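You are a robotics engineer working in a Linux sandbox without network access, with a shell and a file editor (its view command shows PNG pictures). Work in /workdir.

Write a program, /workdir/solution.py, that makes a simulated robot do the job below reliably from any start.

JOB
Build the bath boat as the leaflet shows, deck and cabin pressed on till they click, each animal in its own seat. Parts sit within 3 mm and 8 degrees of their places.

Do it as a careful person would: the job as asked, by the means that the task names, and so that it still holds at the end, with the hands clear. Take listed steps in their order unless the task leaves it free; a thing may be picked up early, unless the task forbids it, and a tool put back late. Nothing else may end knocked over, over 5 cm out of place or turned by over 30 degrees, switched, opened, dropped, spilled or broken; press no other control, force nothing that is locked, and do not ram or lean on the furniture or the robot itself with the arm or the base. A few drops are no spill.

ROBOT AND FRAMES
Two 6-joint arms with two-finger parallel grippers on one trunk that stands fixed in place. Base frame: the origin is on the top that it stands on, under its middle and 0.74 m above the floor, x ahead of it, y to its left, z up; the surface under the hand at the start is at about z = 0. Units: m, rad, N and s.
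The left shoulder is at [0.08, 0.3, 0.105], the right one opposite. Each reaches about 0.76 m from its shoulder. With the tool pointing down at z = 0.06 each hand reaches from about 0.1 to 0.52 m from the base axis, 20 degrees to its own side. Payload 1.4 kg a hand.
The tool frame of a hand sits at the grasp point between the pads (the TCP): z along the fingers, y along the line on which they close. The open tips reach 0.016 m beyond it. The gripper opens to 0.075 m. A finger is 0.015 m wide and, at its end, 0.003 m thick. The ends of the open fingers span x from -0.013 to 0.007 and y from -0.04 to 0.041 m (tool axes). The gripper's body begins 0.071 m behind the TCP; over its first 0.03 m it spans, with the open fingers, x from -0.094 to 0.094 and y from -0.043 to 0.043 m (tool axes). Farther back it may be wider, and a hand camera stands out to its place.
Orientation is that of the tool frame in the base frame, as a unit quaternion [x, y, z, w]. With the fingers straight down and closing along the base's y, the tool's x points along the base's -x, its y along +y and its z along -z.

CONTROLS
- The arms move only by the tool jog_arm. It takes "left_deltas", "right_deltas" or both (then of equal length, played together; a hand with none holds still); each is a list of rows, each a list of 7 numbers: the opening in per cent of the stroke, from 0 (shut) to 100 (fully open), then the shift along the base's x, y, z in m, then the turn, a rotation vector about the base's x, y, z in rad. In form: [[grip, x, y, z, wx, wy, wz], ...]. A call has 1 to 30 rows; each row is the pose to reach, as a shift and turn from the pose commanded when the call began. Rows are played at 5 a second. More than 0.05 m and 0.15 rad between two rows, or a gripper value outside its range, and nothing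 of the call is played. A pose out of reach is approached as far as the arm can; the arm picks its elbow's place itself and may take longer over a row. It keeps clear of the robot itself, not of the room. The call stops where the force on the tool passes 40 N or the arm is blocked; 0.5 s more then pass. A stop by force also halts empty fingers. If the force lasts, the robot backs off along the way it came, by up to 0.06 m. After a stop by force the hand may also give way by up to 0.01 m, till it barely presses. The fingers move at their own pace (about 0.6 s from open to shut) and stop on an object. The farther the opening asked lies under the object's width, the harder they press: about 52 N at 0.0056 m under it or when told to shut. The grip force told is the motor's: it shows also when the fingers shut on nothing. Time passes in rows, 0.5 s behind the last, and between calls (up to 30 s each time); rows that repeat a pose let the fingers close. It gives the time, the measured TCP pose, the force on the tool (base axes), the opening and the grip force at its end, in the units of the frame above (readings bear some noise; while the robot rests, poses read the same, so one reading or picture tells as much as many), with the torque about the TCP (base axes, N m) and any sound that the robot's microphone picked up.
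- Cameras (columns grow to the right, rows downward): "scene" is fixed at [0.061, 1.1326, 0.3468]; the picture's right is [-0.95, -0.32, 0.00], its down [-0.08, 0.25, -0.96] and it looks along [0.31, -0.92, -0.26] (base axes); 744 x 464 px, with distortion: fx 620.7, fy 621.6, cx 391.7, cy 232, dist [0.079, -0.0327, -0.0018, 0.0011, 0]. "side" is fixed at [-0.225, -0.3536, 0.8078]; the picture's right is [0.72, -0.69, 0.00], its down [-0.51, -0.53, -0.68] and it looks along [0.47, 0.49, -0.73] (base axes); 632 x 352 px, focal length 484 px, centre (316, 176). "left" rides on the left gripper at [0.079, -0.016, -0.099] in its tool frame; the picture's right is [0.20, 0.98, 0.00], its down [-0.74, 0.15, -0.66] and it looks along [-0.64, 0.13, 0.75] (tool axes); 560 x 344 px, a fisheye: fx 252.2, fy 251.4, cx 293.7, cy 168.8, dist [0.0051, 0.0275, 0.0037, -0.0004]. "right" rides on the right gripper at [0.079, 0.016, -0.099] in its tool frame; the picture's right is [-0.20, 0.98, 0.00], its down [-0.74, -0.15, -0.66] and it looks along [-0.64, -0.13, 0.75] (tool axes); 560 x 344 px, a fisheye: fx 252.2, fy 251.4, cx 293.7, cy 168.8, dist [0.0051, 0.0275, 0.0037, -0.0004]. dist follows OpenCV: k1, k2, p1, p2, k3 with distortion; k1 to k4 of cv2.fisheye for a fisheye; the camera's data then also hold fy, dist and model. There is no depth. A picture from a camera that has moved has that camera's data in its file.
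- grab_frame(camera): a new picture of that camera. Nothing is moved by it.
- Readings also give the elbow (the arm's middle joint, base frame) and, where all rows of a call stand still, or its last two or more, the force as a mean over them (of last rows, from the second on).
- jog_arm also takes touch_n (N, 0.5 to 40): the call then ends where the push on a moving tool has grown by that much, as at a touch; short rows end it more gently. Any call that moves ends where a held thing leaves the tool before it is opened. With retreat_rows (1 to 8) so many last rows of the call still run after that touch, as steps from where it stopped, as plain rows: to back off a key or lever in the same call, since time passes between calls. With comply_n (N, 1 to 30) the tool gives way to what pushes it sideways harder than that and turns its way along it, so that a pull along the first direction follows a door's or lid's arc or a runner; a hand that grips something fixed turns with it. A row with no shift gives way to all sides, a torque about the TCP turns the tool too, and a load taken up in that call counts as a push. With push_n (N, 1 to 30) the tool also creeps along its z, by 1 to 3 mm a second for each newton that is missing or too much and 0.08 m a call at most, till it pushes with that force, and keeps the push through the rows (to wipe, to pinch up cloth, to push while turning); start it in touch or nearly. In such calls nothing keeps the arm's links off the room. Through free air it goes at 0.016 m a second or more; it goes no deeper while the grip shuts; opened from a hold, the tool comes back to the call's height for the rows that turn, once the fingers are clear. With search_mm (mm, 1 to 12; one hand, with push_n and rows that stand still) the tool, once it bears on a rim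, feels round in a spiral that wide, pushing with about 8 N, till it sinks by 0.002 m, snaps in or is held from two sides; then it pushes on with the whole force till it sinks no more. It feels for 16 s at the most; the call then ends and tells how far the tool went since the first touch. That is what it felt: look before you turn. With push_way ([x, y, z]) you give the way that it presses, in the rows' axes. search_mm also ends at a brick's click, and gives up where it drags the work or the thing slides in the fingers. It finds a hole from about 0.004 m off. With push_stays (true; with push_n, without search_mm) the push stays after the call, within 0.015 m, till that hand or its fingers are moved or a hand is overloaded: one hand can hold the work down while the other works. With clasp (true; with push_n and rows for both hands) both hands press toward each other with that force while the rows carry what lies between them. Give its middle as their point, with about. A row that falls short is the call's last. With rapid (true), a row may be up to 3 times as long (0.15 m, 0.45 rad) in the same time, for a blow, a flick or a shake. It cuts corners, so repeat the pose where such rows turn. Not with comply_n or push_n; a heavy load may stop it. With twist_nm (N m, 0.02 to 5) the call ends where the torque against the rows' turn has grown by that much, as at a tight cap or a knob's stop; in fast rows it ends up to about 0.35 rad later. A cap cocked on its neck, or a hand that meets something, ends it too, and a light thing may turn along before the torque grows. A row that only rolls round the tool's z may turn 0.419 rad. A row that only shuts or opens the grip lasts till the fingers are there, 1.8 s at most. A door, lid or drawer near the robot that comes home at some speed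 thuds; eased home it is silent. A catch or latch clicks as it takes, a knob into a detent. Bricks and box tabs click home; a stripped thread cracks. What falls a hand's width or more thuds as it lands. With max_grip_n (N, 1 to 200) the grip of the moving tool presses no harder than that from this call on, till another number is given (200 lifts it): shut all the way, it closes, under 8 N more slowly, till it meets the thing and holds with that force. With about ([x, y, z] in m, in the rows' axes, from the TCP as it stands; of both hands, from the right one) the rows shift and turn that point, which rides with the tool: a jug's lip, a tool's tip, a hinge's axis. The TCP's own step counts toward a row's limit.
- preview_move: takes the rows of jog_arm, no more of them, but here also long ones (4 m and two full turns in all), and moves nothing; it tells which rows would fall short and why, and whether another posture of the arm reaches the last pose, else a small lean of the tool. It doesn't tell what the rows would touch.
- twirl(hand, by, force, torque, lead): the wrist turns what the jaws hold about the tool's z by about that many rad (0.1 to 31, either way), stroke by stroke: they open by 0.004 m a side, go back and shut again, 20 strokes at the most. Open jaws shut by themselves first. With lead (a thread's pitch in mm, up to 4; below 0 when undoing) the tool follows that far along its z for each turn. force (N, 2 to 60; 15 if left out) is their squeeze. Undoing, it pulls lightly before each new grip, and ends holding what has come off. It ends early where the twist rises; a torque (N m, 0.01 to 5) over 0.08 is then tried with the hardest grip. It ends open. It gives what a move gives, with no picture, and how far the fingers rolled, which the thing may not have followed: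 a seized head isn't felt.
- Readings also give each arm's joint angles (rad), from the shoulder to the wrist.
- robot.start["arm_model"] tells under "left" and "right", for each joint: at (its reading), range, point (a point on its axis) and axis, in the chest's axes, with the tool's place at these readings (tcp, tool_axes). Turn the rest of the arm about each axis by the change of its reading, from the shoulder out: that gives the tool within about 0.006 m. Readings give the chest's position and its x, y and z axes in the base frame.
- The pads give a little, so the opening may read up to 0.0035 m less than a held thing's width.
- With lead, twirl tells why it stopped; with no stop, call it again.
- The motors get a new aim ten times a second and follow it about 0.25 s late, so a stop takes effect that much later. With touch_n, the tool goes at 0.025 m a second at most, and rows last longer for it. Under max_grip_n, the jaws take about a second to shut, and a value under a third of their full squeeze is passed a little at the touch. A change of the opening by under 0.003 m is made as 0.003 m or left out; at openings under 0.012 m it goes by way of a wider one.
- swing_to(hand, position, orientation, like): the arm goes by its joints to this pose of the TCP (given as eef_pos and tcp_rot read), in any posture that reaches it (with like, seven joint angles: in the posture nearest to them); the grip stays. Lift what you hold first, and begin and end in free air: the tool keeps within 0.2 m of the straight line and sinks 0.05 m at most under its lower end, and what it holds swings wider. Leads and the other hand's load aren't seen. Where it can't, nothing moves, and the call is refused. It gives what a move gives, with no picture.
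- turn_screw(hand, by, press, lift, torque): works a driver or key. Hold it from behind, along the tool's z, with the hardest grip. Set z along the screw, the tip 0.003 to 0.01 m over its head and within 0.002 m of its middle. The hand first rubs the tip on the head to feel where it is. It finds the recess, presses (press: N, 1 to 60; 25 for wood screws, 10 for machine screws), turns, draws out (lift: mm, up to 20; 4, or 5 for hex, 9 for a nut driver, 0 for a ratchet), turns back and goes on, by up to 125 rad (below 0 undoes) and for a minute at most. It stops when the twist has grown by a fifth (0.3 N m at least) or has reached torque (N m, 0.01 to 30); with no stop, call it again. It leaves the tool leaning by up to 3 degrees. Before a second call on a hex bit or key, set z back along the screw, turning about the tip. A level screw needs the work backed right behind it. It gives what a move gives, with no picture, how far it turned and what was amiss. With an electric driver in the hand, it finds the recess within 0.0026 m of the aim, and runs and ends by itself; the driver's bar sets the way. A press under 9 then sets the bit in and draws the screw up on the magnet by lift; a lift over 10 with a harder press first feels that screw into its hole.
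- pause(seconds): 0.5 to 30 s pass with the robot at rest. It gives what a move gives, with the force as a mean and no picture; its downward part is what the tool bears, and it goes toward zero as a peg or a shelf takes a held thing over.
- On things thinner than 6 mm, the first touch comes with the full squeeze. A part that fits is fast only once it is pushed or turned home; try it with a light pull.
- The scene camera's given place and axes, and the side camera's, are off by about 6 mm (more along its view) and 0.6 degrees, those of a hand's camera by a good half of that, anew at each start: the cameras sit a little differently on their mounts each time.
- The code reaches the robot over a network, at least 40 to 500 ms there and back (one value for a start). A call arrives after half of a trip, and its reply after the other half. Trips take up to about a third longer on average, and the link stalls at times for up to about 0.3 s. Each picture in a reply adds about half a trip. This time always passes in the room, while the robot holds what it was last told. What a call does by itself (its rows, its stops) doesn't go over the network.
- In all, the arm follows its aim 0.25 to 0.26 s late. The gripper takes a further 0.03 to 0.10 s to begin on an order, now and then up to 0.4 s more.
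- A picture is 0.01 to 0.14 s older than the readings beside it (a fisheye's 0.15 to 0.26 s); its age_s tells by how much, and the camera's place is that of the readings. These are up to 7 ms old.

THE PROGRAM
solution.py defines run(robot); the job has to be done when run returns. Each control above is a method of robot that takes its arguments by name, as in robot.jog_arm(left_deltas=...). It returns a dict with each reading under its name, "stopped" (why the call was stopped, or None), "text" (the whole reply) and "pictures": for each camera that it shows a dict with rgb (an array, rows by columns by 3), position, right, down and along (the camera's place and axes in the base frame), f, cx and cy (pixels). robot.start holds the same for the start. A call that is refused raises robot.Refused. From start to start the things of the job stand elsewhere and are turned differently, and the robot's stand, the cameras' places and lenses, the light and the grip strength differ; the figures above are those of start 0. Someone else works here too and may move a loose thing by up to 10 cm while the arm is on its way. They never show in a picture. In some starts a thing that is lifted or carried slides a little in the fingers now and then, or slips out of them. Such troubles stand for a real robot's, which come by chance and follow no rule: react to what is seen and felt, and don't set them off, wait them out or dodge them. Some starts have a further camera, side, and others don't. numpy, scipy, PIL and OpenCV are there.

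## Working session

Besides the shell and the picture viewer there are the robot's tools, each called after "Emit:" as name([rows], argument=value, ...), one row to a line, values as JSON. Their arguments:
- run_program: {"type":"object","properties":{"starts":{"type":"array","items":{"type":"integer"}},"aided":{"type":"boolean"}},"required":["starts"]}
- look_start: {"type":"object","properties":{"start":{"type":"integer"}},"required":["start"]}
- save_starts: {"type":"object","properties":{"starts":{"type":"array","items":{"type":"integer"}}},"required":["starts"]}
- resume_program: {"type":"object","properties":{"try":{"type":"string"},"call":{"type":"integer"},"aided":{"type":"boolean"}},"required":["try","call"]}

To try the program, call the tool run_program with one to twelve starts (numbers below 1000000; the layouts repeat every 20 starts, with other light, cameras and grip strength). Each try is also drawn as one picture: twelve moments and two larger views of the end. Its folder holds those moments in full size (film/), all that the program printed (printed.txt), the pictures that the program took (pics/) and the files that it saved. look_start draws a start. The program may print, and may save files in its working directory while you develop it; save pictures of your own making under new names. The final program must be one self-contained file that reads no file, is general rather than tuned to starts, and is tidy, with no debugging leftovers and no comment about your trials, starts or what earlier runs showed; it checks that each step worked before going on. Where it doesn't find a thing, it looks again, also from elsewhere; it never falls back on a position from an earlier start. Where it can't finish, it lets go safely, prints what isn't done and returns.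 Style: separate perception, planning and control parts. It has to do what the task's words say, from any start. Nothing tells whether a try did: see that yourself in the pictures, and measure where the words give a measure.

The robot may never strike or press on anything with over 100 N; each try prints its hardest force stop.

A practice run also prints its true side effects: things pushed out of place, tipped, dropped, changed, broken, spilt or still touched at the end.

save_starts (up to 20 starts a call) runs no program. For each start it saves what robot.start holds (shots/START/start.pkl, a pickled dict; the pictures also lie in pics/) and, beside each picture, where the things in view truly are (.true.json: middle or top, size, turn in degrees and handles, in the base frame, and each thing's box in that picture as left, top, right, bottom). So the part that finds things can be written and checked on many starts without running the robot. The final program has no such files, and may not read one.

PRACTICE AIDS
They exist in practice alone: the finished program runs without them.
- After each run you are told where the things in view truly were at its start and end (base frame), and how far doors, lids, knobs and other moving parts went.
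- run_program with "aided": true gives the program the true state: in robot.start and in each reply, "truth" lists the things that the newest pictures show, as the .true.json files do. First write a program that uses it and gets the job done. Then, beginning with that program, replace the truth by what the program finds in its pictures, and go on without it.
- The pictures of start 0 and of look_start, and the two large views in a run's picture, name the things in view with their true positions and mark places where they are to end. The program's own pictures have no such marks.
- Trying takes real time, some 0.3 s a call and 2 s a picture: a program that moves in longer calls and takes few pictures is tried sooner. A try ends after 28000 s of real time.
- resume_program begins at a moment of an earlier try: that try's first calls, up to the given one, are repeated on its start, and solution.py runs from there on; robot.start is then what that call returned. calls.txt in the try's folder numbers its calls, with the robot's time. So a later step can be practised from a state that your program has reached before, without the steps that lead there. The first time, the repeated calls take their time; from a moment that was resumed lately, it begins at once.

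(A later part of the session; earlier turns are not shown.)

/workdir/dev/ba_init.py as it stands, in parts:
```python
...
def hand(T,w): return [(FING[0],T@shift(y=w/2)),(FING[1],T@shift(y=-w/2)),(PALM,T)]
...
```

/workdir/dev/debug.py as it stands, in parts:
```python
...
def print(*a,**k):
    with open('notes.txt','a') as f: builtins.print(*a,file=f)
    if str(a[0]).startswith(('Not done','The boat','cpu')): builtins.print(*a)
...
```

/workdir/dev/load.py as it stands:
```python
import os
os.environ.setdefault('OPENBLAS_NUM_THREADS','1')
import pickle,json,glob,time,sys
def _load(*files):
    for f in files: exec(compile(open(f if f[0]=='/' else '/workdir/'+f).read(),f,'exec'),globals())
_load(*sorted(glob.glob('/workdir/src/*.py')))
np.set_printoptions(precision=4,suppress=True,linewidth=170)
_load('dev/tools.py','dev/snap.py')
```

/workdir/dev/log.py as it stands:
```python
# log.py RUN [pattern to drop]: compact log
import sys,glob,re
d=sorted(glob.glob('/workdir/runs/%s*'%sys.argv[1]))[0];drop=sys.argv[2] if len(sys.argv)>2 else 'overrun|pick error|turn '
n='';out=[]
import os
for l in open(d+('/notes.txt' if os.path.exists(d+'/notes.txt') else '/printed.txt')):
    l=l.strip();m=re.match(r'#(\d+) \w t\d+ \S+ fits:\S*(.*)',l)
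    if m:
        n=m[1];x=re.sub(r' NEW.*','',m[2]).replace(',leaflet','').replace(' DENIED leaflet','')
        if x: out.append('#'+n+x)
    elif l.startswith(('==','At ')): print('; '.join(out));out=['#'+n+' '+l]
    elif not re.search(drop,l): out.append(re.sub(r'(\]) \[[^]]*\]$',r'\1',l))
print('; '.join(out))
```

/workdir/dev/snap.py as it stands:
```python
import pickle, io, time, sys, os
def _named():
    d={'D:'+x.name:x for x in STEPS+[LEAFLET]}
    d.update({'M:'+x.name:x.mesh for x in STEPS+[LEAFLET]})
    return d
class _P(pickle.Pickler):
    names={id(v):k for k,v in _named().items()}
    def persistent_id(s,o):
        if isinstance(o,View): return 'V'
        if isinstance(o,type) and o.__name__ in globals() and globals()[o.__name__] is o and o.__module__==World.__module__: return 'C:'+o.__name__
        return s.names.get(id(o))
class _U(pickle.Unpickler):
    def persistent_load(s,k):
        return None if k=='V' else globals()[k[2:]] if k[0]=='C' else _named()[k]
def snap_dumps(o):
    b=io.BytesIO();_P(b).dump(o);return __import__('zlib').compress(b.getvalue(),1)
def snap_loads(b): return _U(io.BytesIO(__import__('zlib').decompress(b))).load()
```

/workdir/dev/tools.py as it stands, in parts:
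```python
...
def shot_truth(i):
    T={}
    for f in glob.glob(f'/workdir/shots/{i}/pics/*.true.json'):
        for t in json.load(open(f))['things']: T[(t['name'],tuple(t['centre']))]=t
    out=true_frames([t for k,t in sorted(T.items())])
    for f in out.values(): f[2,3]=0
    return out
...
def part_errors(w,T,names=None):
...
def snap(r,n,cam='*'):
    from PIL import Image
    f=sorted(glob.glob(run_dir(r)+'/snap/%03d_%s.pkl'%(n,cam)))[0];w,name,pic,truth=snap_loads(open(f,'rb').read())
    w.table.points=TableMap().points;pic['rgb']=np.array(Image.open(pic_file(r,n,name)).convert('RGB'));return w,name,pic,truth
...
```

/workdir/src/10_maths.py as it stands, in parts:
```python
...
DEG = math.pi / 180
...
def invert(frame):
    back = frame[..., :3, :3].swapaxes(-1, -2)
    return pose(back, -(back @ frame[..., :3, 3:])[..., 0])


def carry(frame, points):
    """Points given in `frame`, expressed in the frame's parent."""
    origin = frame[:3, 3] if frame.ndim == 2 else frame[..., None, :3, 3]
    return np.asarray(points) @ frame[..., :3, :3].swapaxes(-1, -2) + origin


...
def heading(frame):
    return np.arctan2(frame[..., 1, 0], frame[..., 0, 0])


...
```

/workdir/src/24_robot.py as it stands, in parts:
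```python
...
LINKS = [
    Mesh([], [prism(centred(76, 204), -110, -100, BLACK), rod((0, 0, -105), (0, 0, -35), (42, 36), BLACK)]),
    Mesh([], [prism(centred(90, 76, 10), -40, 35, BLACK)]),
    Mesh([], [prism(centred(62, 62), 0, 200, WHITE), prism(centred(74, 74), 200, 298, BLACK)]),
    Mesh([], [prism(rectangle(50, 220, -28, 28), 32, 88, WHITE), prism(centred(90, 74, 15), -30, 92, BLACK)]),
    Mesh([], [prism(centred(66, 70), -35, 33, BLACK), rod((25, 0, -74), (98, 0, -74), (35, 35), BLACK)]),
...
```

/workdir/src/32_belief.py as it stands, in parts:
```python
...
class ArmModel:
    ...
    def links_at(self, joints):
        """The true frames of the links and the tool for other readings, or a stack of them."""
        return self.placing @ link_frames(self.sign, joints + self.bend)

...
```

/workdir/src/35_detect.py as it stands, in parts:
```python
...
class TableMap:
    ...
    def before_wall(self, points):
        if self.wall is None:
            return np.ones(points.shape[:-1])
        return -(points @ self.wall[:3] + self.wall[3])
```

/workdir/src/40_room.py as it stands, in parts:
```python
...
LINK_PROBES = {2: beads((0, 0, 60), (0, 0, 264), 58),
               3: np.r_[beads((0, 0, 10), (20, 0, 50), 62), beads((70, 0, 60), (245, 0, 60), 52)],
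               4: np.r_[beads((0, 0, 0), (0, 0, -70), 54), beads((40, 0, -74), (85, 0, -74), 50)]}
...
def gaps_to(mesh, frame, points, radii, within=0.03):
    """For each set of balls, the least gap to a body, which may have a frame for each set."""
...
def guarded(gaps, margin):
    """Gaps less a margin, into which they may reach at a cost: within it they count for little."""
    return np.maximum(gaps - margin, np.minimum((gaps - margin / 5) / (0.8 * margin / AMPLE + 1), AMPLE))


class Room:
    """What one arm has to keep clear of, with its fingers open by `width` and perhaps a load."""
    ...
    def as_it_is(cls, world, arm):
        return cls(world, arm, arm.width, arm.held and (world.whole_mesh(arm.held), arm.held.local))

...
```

Emit:
run_program(starts=[21,25,26,27,29,31], aided=true)

```text
start 21: the program ran to its end; ended at 754 s after 287 calls; force stops 0; side effects: none; picture: runs/018_start21/film.png
truly, at the start (base frame, m): boat hull middle [0.331, -0.112, 0.02], turned -45.0 degrees; ballast weight middle [0.529, -0.089, 0.008], turned -106.0 degrees; paddle wheel middle [0.109, -0.049, 0.022], turned -33.0 degrees; wheel hood middle [0.506, -0.292, 0.008], turned 61.0 degrees; cabin roof middle [0.124, -0.171, 0.012], turned 108.0 degrees; boat funnel middle [0.701, -0.123, 0.017], turned -94.0 degrees; boat funnel middle [0.536, -0.205, 0.017], turned 84.0 degrees; flag mast middle [0.243, -0.144, 0.034], turned -120.0 degrees; toy lifebuoy middle [0.194, -0.229, 0.005], turned 129.0 degrees; toy lion middle [0.613, -0.288, 0.026], turned -46.0 degrees; toy giraffe middle [0.428, -0.094, 0.035], turned 112.0 degrees; toy fox middle [0.299, -0.282, 0.027], turned -2.0 degrees; boat deck middle [0.278, 0.119,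 0.013], turned -44.0 degrees; boat cabin middle [0.484, -0.434, 0.017], turned -104.0 degrees; boat leaflet middle [0.558, 0.094, 0.133], turned -46.0 degrees
truly, at the end (base frame, m): boat hull middle [0.234, -0.033, 0.02], turned -52.0 degrees; ballast weight middle [0.24, -0.041, 0.012], turned -52.0 degrees; paddle wheel middle [0.169, 0.052, 0.03], turned -53.0 degrees; wheel hood middle [0.506, -0.292, 0.008], turned 61.0 degrees; cabin roof middle [0.124, -0.171, 0.012], turned 108.0 degrees; boat funnel middle [0.701, -0.123, 0.017], turned -94.0 degrees; boat funnel middle [0.369, -0.379, 0.017], turned 63.0 degrees; flag mast middle [0.243, -0.144, 0.034], turned -120.0 degrees; toy lifebuoy middle [0.194, -0.229, 0.005], turned 129.0 degrees; toy lion middle [0.222, 0.223, 0.026], turned 12.0 degrees; toy giraffe middle [0.428, -0.094, 0.035], turned 112.0 degrees; toy fox middle [0.299, -0.282, 0.027], turned -2.0 degrees; boat deck middle [0.233, -0.033, 0.048], turned -52.0 degrees; boat cabin middle [0.484, -0.434, 0.017], turned -104.0 degrees
Not done: hood, cabin, roof, aft funnel, fore funnel, mast, lifebuoy, lion, giraffe, fox
cpu 279.199033598 calls 287

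start 25: the program ran to its end; ended at 896 s after 475 calls; force stops 0; side effects: none; picture: runs/018_start25/film.png
truly, at the start (base frame, m): boat hull middle [0.259, 0.146, 0.02], turned -43.0 degrees; ballast weight middle [0.303, -0.117, 0.008], turned -96.0 degrees; paddle wheel middle [0.267, 0.489, 0.022], turned -116.0 degrees; wheel hood middle [0.173, -0.188, 0.008], turned -44.0 degrees; cabin roof middle [0.505, 0.173, 0.012], turned 121.0 degrees; boat funnel middle [0.389, 0.238, 0.017], turned 62.0 degrees; boat funnel middle [0.226, 0.036, 0.017], turned -17.0 degrees; flag mast middle [0.034, -0.143, 0.034], turned 25.0 degrees; toy lifebuoy middle [0.348, 0.204, 0.005], turned 97.0 degrees; toy lion middle [0.41, 0.187, 0.026], turned 104.0 degrees; toy giraffe middle [0.47, 0.078, 0.035], turned 178.0 degrees; toy fox middle [0.086, -0.024, 0.027], turned 84.0 degrees; boat deck middle [0.589, 0.36, 0.013], turned -16.0 degrees; boat cabin middle [0.174, -0.05, 0.017], turned 11.0 degrees; boat leaflet middle [0.616, -0.026, 0.133], turned -132.0 degrees
truly, at the end (base frame, m): boat hull middle [0.32, 0.349, 0.02], turned -120.0 degrees; ballast weight middle [0.315, 0.34, 0.012], turned 60.0 degrees; paddle wheel middle [0.375, 0.441, 0.03], turned -121.0 degrees; wheel hood middle [0.374, 0.441, 0.053], turned 60.0 degrees; cabin roof middle [0.34, 0.382, 0.085], turned -121.0 degrees; boat funnel middle [0.328, 0.363, 0.102], turned 89.0 degrees; boat funnel middle [0.351, 0.4, 0.102], turned 51.0 degrees; flag mast middle [0.336, 0.375, 0.119], turned 59.0 degrees; toy lifebuoy middle [0.266, 0.257, 0.05], turned 104.0 degrees; toy lion middle [0.288, 0.294, 0.071], turned -121.0 degrees; toy giraffe middle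 [0.327, 0.317, 0.08], turned -122.0 degrees; toy fox middle [0.29, 0.338, 0.072], turned -121.0 degrees; boat deck middle [0.321, 0.349, 0.048], turned -121.0 degrees; boat cabin middle [0.34, 0.382, 0.062], turned 59.0 degrees
The boat is built.
cpu 152.123290679 calls 475

start 26: the program ran to its end; ended at 1112 s after 560 calls; force stops 0; side effects: none; picture: runs/018_start26/film.png
truly, at the start (base frame, m): boat hull middle [0.388, 0.095, 0.02], turned -132.0 degrees; ballast weight middle [0.379, -0.083, 0.008], turned 61.0 degrees; paddle wheel middle [0.576, 0.277, 0.022], turned -117.0 degrees; wheel hood middle [0.168, -0.061, 0.008], turned 144.0 degrees; cabin roof middle [0.58, 0.43, 0.012], turned -65.0 degrees; boat funnel middle [0.361, -0.161, 0.017], turned -152.0 degrees; boat funnel middle [0.254, -0.244, 0.017], turned -51.0 degrees; flag mast middle [0.461, -0.009, 0.034], turned 168.0 degrees; toy lifebuoy middle [0.282, -0.1, 0.005], turned 58.0 degrees; toy lion middle [0.292, 0.137, 0.026], turned 68.0 degrees; toy giraffe middle [0.319, -0.246, 0.035], turned -78.0 degrees; toy fox middle [0.401, -0.282, 0.027], turned 40.0 degrees; boat deck middle [0.613, 0.138, 0.013], turned -135.0 degrees; boat cabin middle [0.136, 0.133, 0.017], turned 173.0 degrees; boat leaflet middle [0.591, -0.121, 0.133], turned -137.0 degrees
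truly, at the end (base frame, m): boat hull middle [0.355, 0.254, 0.02], turned -45.0 degrees; ballast weight middle [0.362, 0.246, 0.012], turned 135.0 degrees; paddle wheel middle [0.279, 0.331, 0.03], turned 134.0 degrees; wheel hood middle [0.279, 0.33, 0.053], turned -45.0 degrees; cabin roof middle [0.328, 0.282, 0.085], turned -45.0 degrees; boat funnel middle [0.343, 0.267, 0.102], turned -111.0 degrees; boat funnel middle [0.313, 0.298, 0.102], turned 19.0 degrees; flag mast middle [0.334, 0.277, 0.119], turned 136.0 degrees; toy lifebuoy middle [0.429, 0.179, 0.05], turned 90.0 degrees; toy lion middle [0.4, 0.209, 0.071], turned -45.0 degrees; toy giraffe middle [0.387, 0.253, 0.08], turned -45.0 degrees; toy fox middle [0.357, 0.222, 0.072], turned -44.0 degrees; boat deck middle [0.355, 0.255, 0.048], turned -45.0 degrees; boat cabin middle [0.328, 0.281, 0.062], turned 135.0 degrees
The boat is built.
cpu 196.516240567 calls 560

start 27: the program ran to its end; ended at 1301 s after 589 calls; force stops 0; side effects: none; picture: runs/018_start27/film.png
truly, at the start (base frame, m): boat hull middle [0.382, 0.068, 0.02], turned -136.0 degrees; ballast weight middle [0.401, -0.045, 0.008], turned -52.0 degrees; paddle wheel middle [0.249, 0.118, 0.022], turned 145.0 degrees; wheel hood middle [0.324, -0.141, 0.008], turned -139.0 degrees; cabin roof middle [0.586, 0.373, 0.012], turned -179.0 degrees; boat funnel middle [0.088, 0.025, 0.017], turned -87.0 degrees; boat funnel middle [0.498, 0.184, 0.017], turned 159.0 degrees; flag mast middle [0.153, -0.11, 0.034], turned -50.0 degrees; toy lifebuoy middle [0.487, 0.323, 0.005], turned 135.0 degrees; toy lion middle [0.212, -0.068, 0.026], turned -69.0 degrees; toy giraffe middle [0.143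, 0.225, 0.035], turned -152.0 degrees; toy fox middle [0.08, -0.039, 0.027], turned -71.0 degrees; boat deck middle [0.558, 0.065, 0.013], turned -139.0 degrees; boat cabin middle [-0.078, -0.114, 0.017], turned -170.0 degrees; boat leaflet middle [0.603, -0.135, 0.133], turned -136.0 degrees
truly, at the end (base frame, m): boat hull middle [0.342, 0.225, 0.02], turned -59.0 degrees; ballast weight middle [0.347, 0.216, 0.012], turned -59.0 degrees; paddle wheel middle [0.286, 0.318, 0.03], turned 121.0 degrees; wheel hood middle [0.287, 0.318, 0.053], turned -59.0 degrees; cabin roof middle [0.323, 0.259, 0.085], turned 120.0 degrees; boat funnel middle [0.312, 0.278, 0.102], turned 51.0 degrees; boat funnel middle [0.334, 0.24, 0.102], turned 168.0 degrees; flag mast middle [0.327, 0.252, 0.119], turned 124.0 degrees; toy lifebuoy middle [0.397, 0.134, 0.05], turned 136.0 degrees; toy lion middle [0.375, 0.171, 0.071], turned -60.0 degrees; toy giraffe middle [0.373, 0.216, 0.08], turned -59.0 degrees; toy fox middle [0.336, 0.194, 0.072], turned -59.0 degrees; boat deck middle [0.342, 0.226, 0.048], turned -59.0 degrees; boat cabin middle [0.323, 0.258, 0.062], turned 120.0 degrees; boat leaflet middle [0.603, -0.135, 0.133], turned -136.0 degrees
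The boat is built.
cpu 248.695362144 calls 589

start 29: the program ran to its end; ended at 262 s after 113 calls; force stops 0; side effects: none; picture: runs/018_start29/film.png
truly, at the start (base frame, m): boat hull middle [0.49, -0.066, 0.02], turned -180.0 degrees; ballast weight middle [0.143, -0.241, 0.008], turned -133.0 degrees; paddle wheel middle [0.695, -0.039, 0.022], turned 100.0 degrees; wheel hood middle [0.26, -0.183, 0.008], turned -90.0 degrees; cabin roof middle [0.729, 0.129, 0.012], turned -20.0 degrees; boat funnel middle [0.424, -0.194, 0.017], turned 170.0 degrees; boat funnel middle [0.346, -0.207, 0.017], turned 43.0 degrees; flag mast middle [0.43, 0.085, 0.034], turned 118.0 degrees; toy lifebuoy middle [0.525, 0.023, 0.005], turned 24.0 degrees; toy lion middle [0.375, 0.132, 0.026], turned 147.0 degrees; toy giraffe middle [0.006, -0.136, 0.035], turned 111.0 degrees; toy fox middle [0.217, 0.1, 0.027], turned 58.0 degrees; boat deck middle [0.682, -0.19, 0.013], turned 179.0 degrees; boat cabin middle [0.263, -0.018, 0.017], turned -158.0 degrees; boat leaflet middle [0.453, -0.363, 0.133], turned -179.0 degrees
truly, at the end (base frame, m): boat hull middle [0.44, -0.052, 0.02], turned 149.0 degrees; ballast weight middle [0.43, -0.046, 0.012], turned 149.0 degrees; paddle wheel middle [0.695, -0.039, 0.022], turned 100.0 degrees; wheel hood middle [0.26, -0.183, 0.008], turned -90.0 degrees; cabin roof middle [0.729, 0.129, 0.012], turned -20.0 degrees; boat funnel middle [0.424, -0.194, 0.017], turned 170.0 degrees; boat funnel middle [0.346, -0.207, 0.017], turned 43.0 degrees; flag mast middle [0.43, 0.085, 0.034], turned 118.0 degrees; toy lifebuoy middle [0.525, 0.023, 0.005], turned 24.0 degrees; toy lion middle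 [0.375, 0.132, 0.026], turned 147.0 degrees; toy giraffe middle [0.006, -0.136, 0.035], turned 111.0 degrees; toy fox middle [0.217, 0.1, 0.027], turned 58.0 degrees; boat deck middle [0.66, -0.16, 0.028], turned -177.0 degrees; boat cabin middle [0.263, -0.018, 0.017], turned -158.0 degrees; boat leaflet middle [0.453, -0.363, 0.133], turned -179.0 degrees
Not done: wheel, deck, hood, cabin, roof, aft funnel, fore funnel, mast, lifebuoy, lion, giraffe, fox
cpu 82.775718631 calls 113

start 31: the program ran to its end; ended at 1050 s after 522 calls; force stops 0; side effects: none; picture: runs/018_start31/film.png
truly, at the start (base frame, m): boat hull middle [0.358, 0.367, 0.02], turned -47.0 degrees; ballast weight middle [0.174, -0.111, 0.008], turned -130.0 degrees; paddle wheel middle [0.639, 0.414, 0.022], turned 57.0 degrees; wheel hood middle [0.153, -0.225, 0.008], turned -142.0 degrees; cabin roof middle [0.514, 0.485, 0.012], turned -46.0 degrees; boat funnel middle [0.371, -0.174, 0.017], turned -35.0 degrees; boat funnel middle [0.379, 0.171, 0.017], turned 106.0 degrees; flag mast middle [0.442, -0.281, 0.034], turned 117.0 degrees; toy lifebuoy middle [0.222, 0.274, 0.005], turned 116.0 degrees; toy lion middle [0.228, -0.07, 0.026], turned 39.0 degrees; toy giraffe middle [0.025, -0.172, 0.035], turned 131.0 degrees; toy fox middle [0.316, -0.113, 0.027], turned -162.0 degrees; boat deck middle [0.534, 0.164, 0.013], turned -139.0 degrees; boat cabin middle [0.323, 0.114, 0.017], turned 170.0 degrees; boat leaflet middle [0.605, -0.027, 0.133], turned -135.0 degrees
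truly, at the end (base frame, m): boat hull middle [0.391, 0.373, 0.02], turned -15.0 degrees; paddle wheel middle [0.287, 0.4, 0.03], turned -15.0 degrees; wheel hood middle [0.287, 0.4, 0.053], turned -15.0 degrees; cabin roof middle [0.354, 0.383, 0.085], turned -15.0 degrees; boat funnel middle [0.375, 0.378, 0.102], turned -4.0 degrees; boat funnel middle [0.333, 0.389, 0.102], turned 141.0 degrees; flag mast middle [0.362, 0.384, 0.119], turned -179.0 degrees; toy lifebuoy middle [0.493, 0.345, 0.05], turned 90.0 degrees; toy lion middle [0.452, 0.357, 0.071], turned -14.0 degrees; toy giraffe middle [0.025, -0.172, 0.035], turned 131.0 degrees; toy fox middle [0.316, -0.113, 0.027], turned -162.0 degrees; boat deck middle [0.39, 0.373, 0.048], turned -15.0 degrees; boat cabin middle [0.354, 0.383, 0.062], turned 165.0 degrees
Not done: giraffe, fox
cpu 194.124702166 calls 522
```

```bash
cd /workdir/dev; for s in 21 29; do echo "--- $s"; python3 log.py 018_start$s 'overrun|pick error|turn |hover|width|in hand|press|put ' | cut -c1-900; done; echo --- 31;  python3 log.py 018_start31 'overrun|pick error|hover|width|press|put ' | tail -22 | cut -c1-1200
```

```text
--- 21
berth 32.7 51 [26.8 27.2 27.2]
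#9 == hull hull r w24 tilt0 r0.33 c0.2 via(0.25,-0.02)
#31 == ballast ballast r w17 tilt20 r0.51 c1.3
#43 At the ballast: the fingers don't get to the ballast.; mishap
#43 == ballast ballast r w43 tilt20 r0.51 c1.3; #49 DENIED fore funnel LOST fore funnel; #53 DENIED hood LOST hood; recovered hull [-0.9 -2.6 -1.7 | -0.4 0.2 -0.2]; enter [1.0 0.4 -4.6 | 0.2 -0.1 0.0] 1.03; home [0.8 -0.2 -0.3 | 0.1 -0.1 -0.1] 3.05; seated True [0.3 -0.1 0.2 | 0.9 0.4 0.5]
#77 == wheel wheel l w42 tilt0 r0.35 c0.2
#77 At the wheel: the left arm finds no way.; mishap
#77 == wheel wheel r w42 tilt10 r0.26 c0.3; shift hull 28.1 0.41 0.42 [-2.3 -0.3 0.9 | -0.5 -0.7 -1.9]; enter [1.0 1.1 -1.4 | 0.3 0.8 1.7] 5.05; shift hull 57.4 0.31 0.4 [-2.8 -0.4 2.3 | -1.5 -1.3 -2.2]; enter [0.8 1.9 -1.6 | 0.6 1.8 2.0] 5.38; #131 DENIED deck; enter [0.6 2.2 -1.5 | 0.4 -0.3 0.3] 4.72; recovered deck [0.5 1.3 1.8 | 0.3 -0.3 0.2]; enter [0.0 2.1 -1.8 | 0.4 -0.1 0.3] 4.54; enter [0.2 -0.2 -4.6 | -0.2 -0.2 0.1] 1.7; home [1.2 -1.1 0.3 | -0.3 -0.5 -0.0] 4.73; seated True [0.3 -0.3 0.6 | -0.6 0.2 0.0]
#169 == deck deck l w39 tilt0 r0.26 c0.0
#169 At the deck: the left arm finds no way.; mishap
#169 == deck deck l w52 tilt0 r0.24 c0.6
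#169 At the deck: the left arm finds no way.; mishap
#169 == deck deck l w52 tilt0 r0.24 c0.6
#169 At the deck: the left arm finds no way.; mishap
#169 == deck deck l w39 tilt10 r0.26 c0.8
#169 At the deck: the left arm finds no way.; mishap
#169 == deck deck l w39 tilt0 r0.26 c1.3
#169 At the deck: the left arm finds no way.; mishap
#169 == deck deck l w52 tilt10 r0.24 c1.4
#169 At the deck: the left arm finds no way.; mishap
#169 == deck deck l w52 tilt0 r0.24 c1.5
#169 At the deck: the left arm finds no way.; mishap
#169 == deck deck l w52 tilt10 r0.24 c1.8
#169 At the deck: the left arm finds no way.; mishap
#169 == deck deck r w39 tilt10 r0.48 c2.1; recovered lifebuoy [0.3 -2.1 0.0 | -0.0 -0.0 1.7]; enter [-0.9 -0.4 -2.9 | 0.1 0.3 -0.0] 4.77; home [-0.1 -0.3 1.8 | 0.1 0.1 -0.0] 5.19; seated True [-0.8 -0.4 0.8 | -0.1 -0.0 -0.2]
#226 == hood aft funnel r w18 tilt20 r0.48 c2.3 via(0.37,-0.37)
#246 == hood lion r w24 tilt30 r0.55 c2.7 via(0.22,0.23); #259 DENIED lion
#268 == hood None None
#271 At the hood: no grasp is in reach.; mishap
#271 == hood None None
#276 At the hood: no grasp is in reach.; mishap
#276 == hood None None
#280 At the hood: no grasp is in reach.; mishap
#280 == hood None None
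#284 At the hood: no grasp is in reach.; mishap; Not done: hood, cabin, roof, aft funnel, fore funnel, mast, lifebuoy, lion, giraffe, fox; cpu 279.199033598 calls 287
--- 29
berth 90.1 136 [40.1 41.8 43. ]
#13 == hull hull r w24 tilt20 r0.49 c0.4 via(0.45,-0.05)
#33 == ballast ballast r w17 tilt30 r0.12 c3.5 via(0.15,-0.12)
#52 == ballast ballast r w17 tilt10 r0.20 c0.5; recovered hull [-5.5 -1.3 -2.0 | -0.3 -0.2 -0.1]; recovered hood [-3.1 -3.1 0.8 | -0.2 0.1 0.3]; recovered lifebuoy [-5.4 -2.5 -0.4 | -0.0 0.0 0.1]; recovered wheel [-7.0 -1.3 -0.4 | -0.0 0.1 -0.8]; recovered fore funnel [-2.7 -2.0 -0.1 | 0.0 0.0 -0.2]; recovered roof [-9.1 -3.5 -0.1 | -0.0 0.0 0.7]; enter [-0.0 -0.0 -6.1 | 0.2 -0.3 -0.0] 0.48; home [0.5 0.2 0.2 | 0.2 -0.2 0.0] 5.44; seated True [1.4 -0.1 1.3 | 0.4 -1.4 -0.3]
#78 == wheel deck r w31 tilt40 r0.62 c6.0 via(0.15,0.00); #88 DENIED deck
#88 At the wheel: the deck has slipped out.; mishap
#88 == wheel None None
#93 At the wheel: no grasp is in reach.; mishap
#93 == wheel None None
#98 At the wheel: no grasp is in reach.; mishap
#98 == wheel None None
#104 At the wheel: no grasp is in reach.; mishap
#104 == wheel None None
#108 At the wheel: no grasp is in reach.; mishap; Not done: wheel, deck, hood, cabin, roof, aft funnel, fore funnel, mast, lifebuoy, lion, giraffe, fox; cpu 82.775718631 calls 113
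--- 31
#407 == giraffe giraffe r w24 tilt0 r0.13 c2.5 via(0.17,0.03)
#415 At the giraffe: the right arm fell short.; mishap
#415 == giraffe giraffe r w24 tilt10 r0.13 c2.6 via(0.35,0.03)
#425 At the giraffe: the right arm fell short.; mishap
#425 == giraffe giraffe r w24 tilt0 r0.13 c3.2 via(0.27,-0.02)
#434 At the giraffe: the right arm fell short.; mishap
#434 == giraffe giraffe r w24 tilt0 r0.13 c3.4 via(0.17,0.03)
#444 At the giraffe: the right arm fell short.; mishap
#444 == giraffe giraffe r w24 tilt10 r0.13 c3.7 via(0.35,0.03)
#454 At the giraffe: the right arm fell short.; mishap
#454 == giraffe giraffe r w24 tilt0 r0.13 c4.2 via(0.17,0.03)
#464 At the giraffe: the right arm fell short.; mishap
#464 == giraffe giraffe r w24 tilt10 r0.13 c4.2 via(0.22,-0.10)
#474 At the giraffe: the right arm fell short.; mishap
#474 == giraffe giraffe r w24 tilt20 r0.13 c4.7 via(0.25,0.00)
#484 At the giraffe: the right arm fell short.; mishap
#484 == giraffe giraffe r w24 tilt0 r0.13 c4.7 via(0.27,-0.02)
#494 At the giraffe: the right arm fell short.; mishap
#494 == giraffe giraffe r w24 tilt0 r0.13 c4.9 via(0.17,0.03)
#504 At the giraffe: the right arm fell short.; mishap
#504 == giraffe giraffe r w24 tilt10 r0.13 c5.1 via(0.35,0.03)
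#514 At the giraffe: the right arm fell short.; mishap; Not done: giraffe, fox; cpu 194.124702166 calls 522
```

```bash
cd /workdir/dev; cat tools.py | head -70; cat txt.py; python3 txt.py 018_start31 408 418 | cut -c1-600
```

```text
TRUE_NAME={'hull':'boat hull','ballast':'ballast weight','wheel':'paddle wheel','deck':'boat deck','hood':'wheel hood','cabin':'boat cabin','roof':'cabin roof','aft funnel':'boat funnel','fore funnel':'boat funnel','mast':'flag mast','lifebuoy':'toy lifebuoy','lion':'toy lion','giraffe':'toy giraffe','fox':'toy fox','leaflet':'boat leaflet'}
TRUE_OFF={'mast':-8.5,'lion':1,'fox':4,'giraffe':3}
def true_frame(name,t):
    R=rot_z(np.radians(t['yaw']+(90 if name=='leaflet' else 0)))
    return pose(R,np.array([*t['centre'][:2],t['centre'][2]-t['size'][2]/2])-R[:,0]*TRUE_OFF.get(name,0)*MM)
def true_frames(things):
    out={};things=list(things)
    for n,tn in TRUE_NAME.items():
        for t in things:
            if t['name']==tn: out[n]=true_frame(n,t);things.remove(t);break
    return out
def shot_truth(i):
    T={}
    for f in glob.glob(f'/workdir/shots/{i}/pics/*.true.json'):
        for t in json.load(open(f))['things']: T[(t['name'],tuple(t['centre']))]=t
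    out=true_frames([t for k,t in sorted(T.items())])
    for f in out.values(): f[2,3]=0
    return out
def shot_start(i): return pickle.load(open(f'/workdir/shots/{i}/start.pkl','rb'))
def canvas(v,scale=1):
    im=np.clip(255*(v.colour*np.array([112,130,146])/190.)**.8,0,255).astype(np.uint8)[:,:,::-1]
    return cv2.resize(im,None,fx=scale,fy=scale,interpolation=cv2.INTER_CUBIC)
def overlay(v,bodies,idx=None,scale=3):
    im=canvas(v,scale)
    for i in (range(len(bodies)) if idx is None else idx):
        e=Edges(v,bodies,i,2,most=3000);r,w,_,_=e.pull(invert(v.pose)@bodies[i][1],.8)
        for u,ww in zip(e.pixels,w/e.weights): cv2.circle(im,tuple(((u+.5)*scale*16-8).round().astype(int)),10,(0,255,0) if ww>.3 else (255,0,255),-1,cv2.LINE_AA,4)
    return im
def tile(ims,cols):
    ims=list(ims)
    while len(ims)%cols: ims.append(ims[0]*0)
    return np.vstack([np.hstack(ims[k:k+cols]) for k in range(0,len(ims),cols)])
def show6(d): return '[%.1f %.1f %.1f | %.1f %.1f %.1f]'%(*(d[:3]/MM),*(d[3:]/DEG))
def part_errors(w,T,names=None):
    out=[]
    for n,p in w.parts.items():
        if names and n not in names: continue
        if not p.root.found: out.append(n+':--');continue
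        c=[k for k in T if k.split()[-1]==n.split()[-1]]
        if not c: continue
        f=p.frame;k=min(c,key=lambda k:norm(T[k][:2,3]-f[:2,3]));tu=p.design.turns
        d=(f[:3,3]-T[k][:3,3])/MM;a=wrap((heading(f)-heading(T[k]))*tu)/tu/DEG if tu else 0
        out.append('%s(%.0f,%.0f;%.0f)'%(n.split()[-1][:4],d[0],d[1],a))
    return ' '.join(out)
def true_world(i):
    s=shot_start(i);w=World(s);T=shot_truth(i)
    for n,f in T.items():
        t=w.leaflet if n=='leaflet' else w.parts[n];t.put(None,f,lying(1,1));t.found=True
    pts=np.array([f[:2,3] for n,f in T.items()]+[(0.06,.3),(0.06,-.3),(0,0)])
    pts=(pts[:,None]+rot_z(np.arange(8)*np.pi/4)[:,:2,0]*.08).reshape(-1,2)
    w.table.sides=ConvexHull(pts).equations
    if 'leaflet' in T:
        n=T['leaflet'][:3,0];w.table.wall=np.r_[n,-n@T['leaflet'][:3,3]-.11]
    return w
def hop_text(w,p,h):
    if h is None: return 'NONE'
    g=grasps_of(p.design);t=p.frame@g.tools[h.pick]
    return '%s w%.0f tilt%.0f r%.2f c%.1f%s'%(h.arm.side[0],g.widths[h.pick]/MM,np.degrees(np.arccos(-t[2,2])),norm(t[:2,3]-h.arm.foot[:2,3]),h.cost,'' if h.site is None else ' via(%.2f,%.2f)'%tuple(h.site[:2,3]))
def run_dir(r): return sorted(glob.glob('/workdir/runs/%s*'%r))[0]
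def snap(r,n,cam='*'):
    from PIL import Image
    f=sorted(glob.glob(run_dir(r)+'/snap/%03d_%s.pkl'%(n,cam)))[0];w,name,pic,truth=snap_loads(open(f,'rb').read())
    w.table.points=TableMap().points;pic['rgb']=np.array(Image.open(pic_file(r,n,name)).convert('RGB'));return w,name,pic,truth
def snaps(r): return sorted({int(os.path.basename(f).split('_')[0]) for f in glob.glob(run_dir(r)+'/snap/*.pkl')})
def crop_at(im,uv,size):
    x,y=np.clip((np.array(uv)-size/2).astype(int),0,[im.shape[1]-size,im.shape[0]-size]);return im[y:y+size,x:x+size].copy()
def pic_file(r,n,name):
    if n==0: return run_dir(r)+'/pics/000_%s.png'%name
    fs=sorted(glob.glob(run_dir(r)+'/pics/*.png'),key=lambda f:int(os.path.basename(f).split('_')[0]))
    ns=[k for k in snaps(r) if k];return fs[len(fs)-len(ns)+ns.index(n)]
# txt.py RUN [a b]: unusual lines of replies
from load import *
import re
L=pickle.load(open(run_dir(sys.argv[1])+'/log.pkl','rb'));a,b=(map(int,sys.argv[2:4]) if len(sys.argv)>2 else (0,9999))
for n,name,kw,r in L:
    if name=='jog_arm' and a<=n<=b:
        x=[l for l in r['text'].splitlines() if not l.startswith(("left_","right_","chest","time","left joints allow","right joints allow"))]
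        s=list(kw)[0].split('_')[0]
        if x or len(sys.argv)>2: print(n,s[0],len(kw[s+'_deltas']),r[s+'_eef_pos'],np.delete(r[s+'_joint angles'],2),r[s+'_wrist_force'],[l[:330] for l in x])
408 l 2 [0.4505, 0.3655, 0.1155] [-0.124  0.45   1.29   1.347  1.41  -1.477] [-1.4, 0.0, -1.1] ['stops so far: 3']
409 l 3 [0.4506, 0.3661, 0.1181] [-0.126  0.45   1.278  1.358  1.412 -1.477] [-4.1, -0.6, -2.9] ['stops so far: 3']
410 r 2 [0.0353, -0.179, 0.1174] [ 1.487 -0.496  2.225  1.408  1.566  0.874] [-0.8, 1.1, -1.0] ['stops so far: 3']
411 r 1 [0.0353, -0.1789, 0.1176] [ 1.487 -0.496  2.225  1.408  1.566  0.874] [-0.7, 0.1, -1.2] ['stops so far: 3']
412 r 7 [0.037, -0.1776, 0.1152] [ 1.606 -0.401  2.189  1.375  1.555  0.384] [0.7, -2.3, -2.5] ['stops so far: 3']
414 r 11 [0.0348, -0.1775, 0.1042] [ 1.625 -0.408  2.234  1.33   1.564  0.405] [0.5, 0.0, 1.2] ['stops so far: 3']
416 r 20 [0.0337, -0.1781, 0.0793] [ 1.632 -0.407  2.33   1.229  1.564  0.414] [1.2, 0.5, 1.4] ["right hand out of reach, approached as far as the arm can: row 10 (row 10: the arm would meet the robot's body; short by 0.006 m and 0.0 rad)", 'stops so far: 3']
417 l 2 [0.4513, 0.366, 0.1184] [-0.126  0.454  1.274  1.358  1.41  -1.477] [-1.4, -0.6, -1.3] ['stops so far: 3']
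418 l 3 [0.4516, 0.3668, 0.1202] [-0.127  0.454  1.265  1.365  1.41  -1.478] [-2.8, -1.0, -0.8] ['stops so far: 3']
```

```bash
cd /workdir/dev; sed -n 1,75p ../runs/018_start21/notes.txt | cut -c1-170; ls ../runs/018_start21/snap | tr '\n' ' '
```

```text
    #0 s t0 6.0s fits:lea4
    #0 s t0 2.0s fits:lea2
    #0 r t0 1.5s fits:lea4,hoo5,gir4,cab6,lio6 NEW hood,cabin,giraffe,lion
    turn giraffe 3 [-0.043 -0.058 -0.006  0.    -0.039 -0.07  -0.052 -0.035 -0.044 -0.031 -0.028 -0.028]
    #0 l t0 1.7s fits:gir4,lio4,lea5,fun6,bal6 NEW ballast,aft funnel
    turn lion 7 [-0.069 -0.059 -0.034 -0.201 -0.084 -0.028 -0.003  0.    -0.008 -0.212 -0.15  -0.059]
    #3 l t24 3.7s fits:gir4,bal5,lio6,cab6,fun5,lea8,dec4,hul4,whe5,fox5 NEW hull,wheel,deck,fox
    #5 l t32 1.4s fits:dec6,hul4,whe4,fox7,roo5,mas5,lif3 NEW roof,lifebuoy,mast
    #7 l t36 1.2s fits:whe4,roo4
    turn mast 5 [-0.284 -0.294 -0.226 -0.169 -0.     0.    -0.085 -0.143 -0.13  -0.123 -0.229 -0.259]
    #9 r t42 2.7s fits:hul3,hoo4,gir4,bal8,roo4,fox4,fun5,mas6,lif4,fun6 NEW fore funnel
    berth 32.7 51 [26.8 27.2 27.2]
    == hull hull r w24 tilt0 r0.33 c0.2 via(0.25,-0.02)
    #16 r t108 1.4s fits:hul3,gir4,mas6,roo4,fox6,bal5,lif6
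    overrun [-1. -2.  3. -0.  5.  2.] [ 1.  1.  1. -1.  1.  1.] [-0.0 -1.3 -0.3 | -0.3 -0.1 -0.2]
    #18 r t112 0.4s fits:hul3,gir5,mas7,fox6,roo4,bal6,lif6
    pick error [0.4 0.6 16.8 | 0.0 0.2 0.2]
    overrun [ 2.  1. -3.  3. -0. -3.] [ 1.  1.  1. -1.  1.  1.] [-0.4 0.6 0.4 | -0.0 0.1 0.3]
    #20 r t116 0.4s fits:hul2,gir6,mas7,bal6,fox7,lif6
    pick error [1.3 0.1 0.2 | 0.1 0.1 0.4]
    width 0.0242 0.0245
    #23 r t120 0.4s fits:hul3,gir6,mas7,bal6,roo4,fox6,lif6
    in hand [-0.8 -0.0 0.1 | 0.1 0.0 0.1]
    #25 r t122 0.7s fits:hul3,dec4,whe4,roo5,mas7,lif5
    overrun [ 4.  4.  1. -1.  8.  7.] [ 1.  1.  1. -1.  1.  1.] [-0.2 -0.2 -2.0 | -0.5 -0.2 -0.2]
    put [0.2 -1.3 0.4 | -0.1 0.0 0.3] 2.87
    #31 r t133 0.5s fits:hul3,dec4,whe4,roo5,lif5,mas7
    == ballast ballast r w17 tilt20 r0.51 c1.3
    #35 r t145 0.9s fits:gir6,dec4,bal6,fun7,lea4
    overrun [  5.  15. -15.  15.  11.   4.] [ 1.  1.  1. -1.  1.  1.] [-1.7 0.3 -3.7 | -0.9 0.6 -0.1]
    #37 r t149 0.2s fits:gir6,dec4,bal5,fun7,lea4
    pick error [2.2 0.5 22.7 | 0.1 0.8 0.4]
    overrun [ -1.   4. -15.  15.  -0.  -6.] [ 1.  1.  1. -1.  1.  1.] [-0.2 -0.5 2.0 | -0.1 0.1 0.3]
    #39 r t152 0.4s fits:gir6,bal5,dec4,fun7,lea4
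    pick error [3.6 0.1 5.8 | 0.0 0.1 0.1]
    overrun [ -1.   1. -15.  15.   3.  -2.] [ 1.  1.  1. -1.  1.  1.] [0.1 -1.0 3.1 | -0.2 -0.0 0.0]
    #41 r t157 0.3s fits:gir6,bal5,dec4,fun7,lea4
    pick error [5.0 2.9 6.8 | 0.5 0.5 0.4]
    overrun [ -0.   2. -15.  12.  -0.  -2.] [ 1.  1.  1. -1.  1.  1.] [0.4 0.1 3.0 | 0.0 -0.1 0.1]
    #43 r t161 0.6s fits:gir6,bal5,dec4,fun7,lea4
    pick error [4.4 2.2 3.9 | 0.4 0.5 0.4]
At the ballast: the fingers don't get to the ballast.
    mishap 
    == ballast ballast r w43 tilt20 r0.51 c1.3
    turn lion 1 [-0.014 -0.008 -0.367 -0.509 -0.141 -0.168 -0.172 -0.177 -0.447 -0.47  -0.171 -0.036]
    #49 r t174 2.2s fits:gir5,hoo4,bal5,cab6,fun6,lio7 DENIED fore funnel LOST fore funnel
    overrun [  0.  -4. -12.   7.   5.  -5.] [-1.  1.  1. -1.  1. -1.] [1.5 -0.4 5.1 | -0.1 -0.6 0.2]
    #51 r t179 1.5s fits:gir5,hoo4,bal5,cab6,fun6,lio7
    pick error [3.4 0.6 22.5 | 0.3 0.6 0.0]
    overrun [ 1.  2. -3.  2.  1. -0.] [-1.  1.  1. -1.  1. -1.] [0.1 0.2 -0.2 | -0.1 0.0 0.0]
    #53 r t184 1.1s fits:gir5,bal5,cab6,fun6,lio7 DENIED hood LOST hood
    pick error [0.1 0.1 0.3 | 0.1 0.0 0.0]
    width 0.0431 0.0432
    #56 r t189 1.2s fits:gir5,bal5,cab6,fun6,lio7,hoo4 NEW hood
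    in hand [-0.0 -0.1 -0.5 | 0.1 -0.0 0.1]
    #59 r t198 1.1s fits:hul4,dec5,bal5,mas7,gir4,hoo6,lio7,fun7
    overrun [ 1. 15.  3. -1.  1.  6.] [-1.  1.  1. -1.  1. -1.] [-1.0 -1.1 -5.2 | -0.7 0.6 -0.3]
    recovered hull [-0.9 -2.6 -1.7 | -0.4 0.2 -0.2]
    #61 r t202 0.7s fits:hul4,dec5,mas7,bal5,hoo6,gir5,lio7,fun7
    overrun [ 1. -2.  1.  2. -0. -4.] [-1.  1.  1. -1.  1. -1.] [-0.7 -0.5 0.2 | -0.1 -0.0 0.3]
    #63 r t207 0.7s fits:hul4,mas7,dec5,bal5,gir5,hoo6,lio7,fun7
    hover [0.6 -0.9 2.4 | -0.1 -0.1 0.2] [0.4 0.4 0.3 | 0.7 0.7 0.9]
    overrun [ 2.  4. -2.  1.  4. -1.] [-1.  1.  1. -1.  1. -1.] [0.1 0.0 -0.8 | -0.3 -0.1 0.1]
    #65 r t211 0.7s fits:hul4,mas7,dec5,bal5,gir5,hoo6,lio7,fun7,fun5 NEW fore funnel
    hover [0.3 0.9 2.3 | -0.0 -0.2 0.2] [0.4 0.4 0.3 | 0.7 0.7 0.9]
    overrun [-1.  1.  1. -1.  6. -1.] [-1.  1.  1. -1.  1. -1.] [0.9 -1.0 -0.6 | -0.3 -0.2 -0.1]
    #67 r t216 0.2s fits:hul4,mas7,dec5,bal5,gir5,hoo6,lio7,fun7,fun5
    hover [1.6 0.7 2.3 | 0.1 -0.3 -0.0] [0.4 0.4 0.3 | 0.7 0.7 0.9]
    overrun [-2. -0.  2. -2. -3. -1.] [-1.  1.  1. -1.  1. -1.] [0.2 -0.2 -0.4 | 0.1 0.1 -0.0]
    #69 r t220 0.2s fits:hul4,mas7,dec5,bal5,gir5,hoo6,lio7,fun7,fun5
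    hover [0.5 1.0 2.5 | 0.1 0.2 0.0] [0.4 0.4 0.3 | 0.7 0.7 0.9]
    #72 r t225 0.2s fits:hul4,mas7,dec5,bal6,gir6,hoo6,lio7,fun7,fun5
    enter [1.0 0.4 -4.6 | 0.2 -0.1 0.0] 1.03
    home [0.8 -0.2 -0.3 | 0.1 -0.1 -0.1] 3.05 
    #77 r t231 0.4s fits:hul4,bal6,dec5,mas7,gir4,hoo6,lio7,fun7,fun5
000_left.pkl 000_right.pkl 000_scene.pkl 000_side.pkl 003_left.pkl 005_left.pkl 007_left.pkl 009_right.pkl 016_right.pkl 018_right.pkl 020_right.pkl 023_right.pkl 025_right.pkl 031_right.pkl 035_right.pkl 037_right.pkl 039_right.pkl 041_right.pkl 043_right.pkl 049_right.pkl 051_right.pkl 053_right.pkl 056_right.pkl 059_right.pkl 061_right.pkl 063_right.pkl 065_right.pkl 067_right.pkl 069_right.pkl 072_right.pkl 077_right.pkl 088_right.pkl 090_right.pkl 092_right.pkl 094_right.pkl 097_right.pkl 099_right.pkl 101_right.pkl 103_right.pkl 105_right.pkl 107_right.pkl 109_right.pkl 112_right.pkl 114_right.pkl 116_right.pkl 118_right.pkl 120_right.pkl 122_right.pkl 125_right.pkl 127_right.pkl 129_right.pkl 131_right.pkl 133_right.pkl 135_right.pkl 138_right.pkl 140_right.pkl 142_right.pkl 144_right.pkl 146_right.pkl 148_right.pkl 151_right.pkl 153_right.pkl 155_right.pkl 157_right.pkl 159_right.pkl 161_right.pkl 164_right.pkl 169_right.pkl 201_right.pkl 203_right.pkl 205_right.pkl 208_right.pkl 210_right.pkl 212_right.pkl 214_right.pkl 217_right.pkl 226_right.pkl 229_right.pkl 231_right.pkl 233_right.pkl 235_right.pkl 238_right.pkl 240_right.pkl 246_right.pkl 249_right.pkl 251_right.pkl 253_right.pkl 256_right.pkl 259_right.pkl 262_right.pkl 268_right.pkl 271_right.pkl 276_right.pkl 280_right.pkl 284_right.pkl 
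```

```bash
cd /workdir/dev; python3 txt.py 018_start21 33 44 | cut -c1-200; cat >> tools.py <<'E'
def gap_list(w,arm,q,room=None,n=4):
    room=room or Room.as_it_is(w,arm);names={id(t.mesh):t.name for t in w.things};out=[]
    links=arm.links_at(q[None]);hand=carry(links[:,6],room.hand[:,:3]);sets={'hand':(hand,room.hand[:,3])}
    for j,pr in LINK_PROBES.items(): sets['L%d'%j]=(carry(links[:,j],pr[:,:3]),pr[:,3])
    for sn,(pts,rad) in sets.items():
        for mesh,frame,margin in room.bodies: out.append((gaps_to(mesh,frame,pts,rad,0.08)[0],sn,names.get(id(mesh),'robot'),margin))
        out.append((np.min(w.table.before_wall(pts)-rad),sn,'wall',0.02))
    front=room.hand[:,2]>-0.13
    for j in range(4): out.append((gaps_to(LINKS[j],links[:,j],hand[:,front],room.hand[front,3],.08)[0],'hand','self%d'%j,0))
    out.sort(key=lambda o:guarded(o[0],o[3]));return ', '.join('%.0f %s-%s'%(o[0]*1000,*o[1:3]) for o in out[:n])
E
cat > t32.py <<'E'
from load import *
T=shot_truth(1);print('true leaflet',T['leaflet'][:2,3],heading(T['leaflet'])/DEG)
for n in (9,35,39,43,77,169,268):
    w,name,pic,truth=snap('018_start21',n);L=w.leaflet.frame
    print(n,'leaflet',(invert(T['leaflet'])@L)[:2,3].round(3),round(heading(L)/DEG),'wall',w.table.wall.round(2),'foot',w.arms['right'].foot[:2,3])
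    for a in w.arms.values(): print('    ',a.side,a.joints.round(2),gap_list(w,a,a.joints))
print(part_errors(w,T));p=w.parts['hood'];print(p.frame)
E
python3 t32.py
```

```text
33 r 20 [0.4662, -0.0856, 0.1133] [ 0.452  0.724  0.871  1.318  1.347 -0.524] [-7.5, -2.9, -3.3] []
34 r 4 [0.5279, -0.1012, 0.0613] [ 0.384  0.939  0.696  1.288  1.309 -0.925] [-1.5, -0.6, 1.0] []
36 r 11 [0.5284, -0.0928, 0.0495] [ 0.401  0.939  0.744  1.234  1.318 -0.923] [0.8, -0.2, 1.9] []
38 r 13 [0.5304, -0.0861, 0.034] [ 0.408  0.946  0.796  1.164  1.309 -0.915] [-1.4, -1.1, 1.4] []
40 r 15 [0.5336, -0.0861, 0.0356] [ 0.407  0.946  0.789  1.157  1.311 -0.915] [0.5, -1.7, 1.4] []
42 r 15 [0.533, -0.0854, 0.0327] [ 0.408  0.946  0.799  1.148  1.309 -0.913] [0.5, 0.3, 2.2] []
44 l 2 [0.0101, 0.5865, 0.1358] [-1.772  0.161  1.597  1.297  1.529  0.024] [0.8, 0.7, -0.7] []
true leaflet [0.559 0.094] 44.0
9 leaflet [0.009 0.019] 45 wall [ 0.71  0.71  0.   -0.58] foot [ 0.0723 -0.2997]
     left [ 1.48  0.28  1.5   1.36  1.26 -1.73] 34 hand-robot, 79 L4-robot, 80 hand-leaflet, 80 hand-robot
     right [0.17 0.53 1.2  1.14 1.43 1.72] 80 hand-leaflet, 80 hand-robot, 80 hand-robot, 80 hand-robot
35 leaflet [0.01  0.019] 45 wall [ 0.71  0.71  0.   -0.58] foot [ 0.0688 -0.3008]
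     left [-1.77  0.16  1.6   1.3   1.53  0.02] 49 L4-wall, 51 hand-wall, 80 hand-leaflet, 80 hand-robot
     right [ 0.38  0.94  0.7   1.29  1.31 -0.92] 42 hand-leaflet, 28 hand-ballast, 38 hand-giraffe, 78 L4-leaflet
39 leaflet [0.011 0.018] 45 wall [ 0.71  0.71  0.   -0.58] foot [ 0.068 -0.301]
     left [-1.77  0.16  1.6   1.3   1.53  0.02] 49 L4-wall, 50 hand-wall, 80 hand-leaflet, 80 hand-robot
     right [ 0.41  0.95  0.8   1.16  1.31 -0.91] 25 hand-leaflet, 6 hand-ballast, 17 hand-giraffe, 61 L4-leaflet
43 leaflet [0.012 0.018] 45 wall [ 0.71  0.71  0.   -0.58] foot [ 0.0676 -0.301 ]
     left [-1.77  0.16  1.6   1.3   1.53  0.02] 49 L4-wall, 50 hand-wall, 80 hand-leaflet, 80 hand-robot
     right [ 0.41  0.95  0.8   1.15  1.31 -0.91] 24 hand-leaflet, 4 hand-ballast, 18 hand-giraffe, 60 L4-leaflet
77 leaflet [0.012 0.018] 45 wall [ 0.57  0.82  0.   -0.49] foot [ 0.068 -0.302]
     left [-1.86 -0.29  1.81  1.37  1.55 -0.16] -22 hand-wall, -19 L4-wall, 40 L3-wall, 80 hand-leaflet
     right [0.97 0.05 2.08 0.63 1.64 0.12] 11 hand-ballast, 20 hand-hull, 38 hand-mast, 80 hand-leaflet
169 leaflet [0.012 0.017] 45 wall [ 0.57  0.82  0.   -0.49] foot [ 0.0697 -0.3017]
     left [-1.87 -0.26  1.63  1.53  1.55 -0.18] -16 hand-wall, -13 L4-wall, 46 L3-wall, 77 L2-robot
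     right [ 1.3   0.38  1.52  1.12  1.44 -0.97] 10 hand-wheel, 21 hand-hull, 78 L4-robot, 80 hand-leaflet
268 leaflet [0.009 0.008] 44 wall [ 0.57  0.82  0.   -0.49] foot [ 0.0693 -0.3008]
     left [-1.87 -0.26  1.63  1.52  1.55 -0.18] -16 hand-wall, -13 L4-wall, 46 L3-wall, 49 L2-robot
     right [ 1.29  0.69  1.19  0.71  1.58 -0.08] 8 hand-lion, 50 hand-robot, 51 hand-robot, 58 L4-robot
hull(-93,84;-7) ball(-285,53;54) whee(63,106;-20) deck(-41,-147;-8) hood(7,5;-0) cabi(7,4;-0) roof(2,2;0) funn(-160,-170;0) funn(6,5;0) mast(3,5;1) life(4,1;0) lion(-387,514;61) gira(4,6;-0) fox(6,4;-33)
[[ 0.4864  0.8737 -0.0023  0.5127]
 [ 0.8737 -0.4864  0.0003 -0.2873]
 [-0.0008 -0.0021 -1.      0.0155]
 [ 0.      0.      0.      1.    ]]
```

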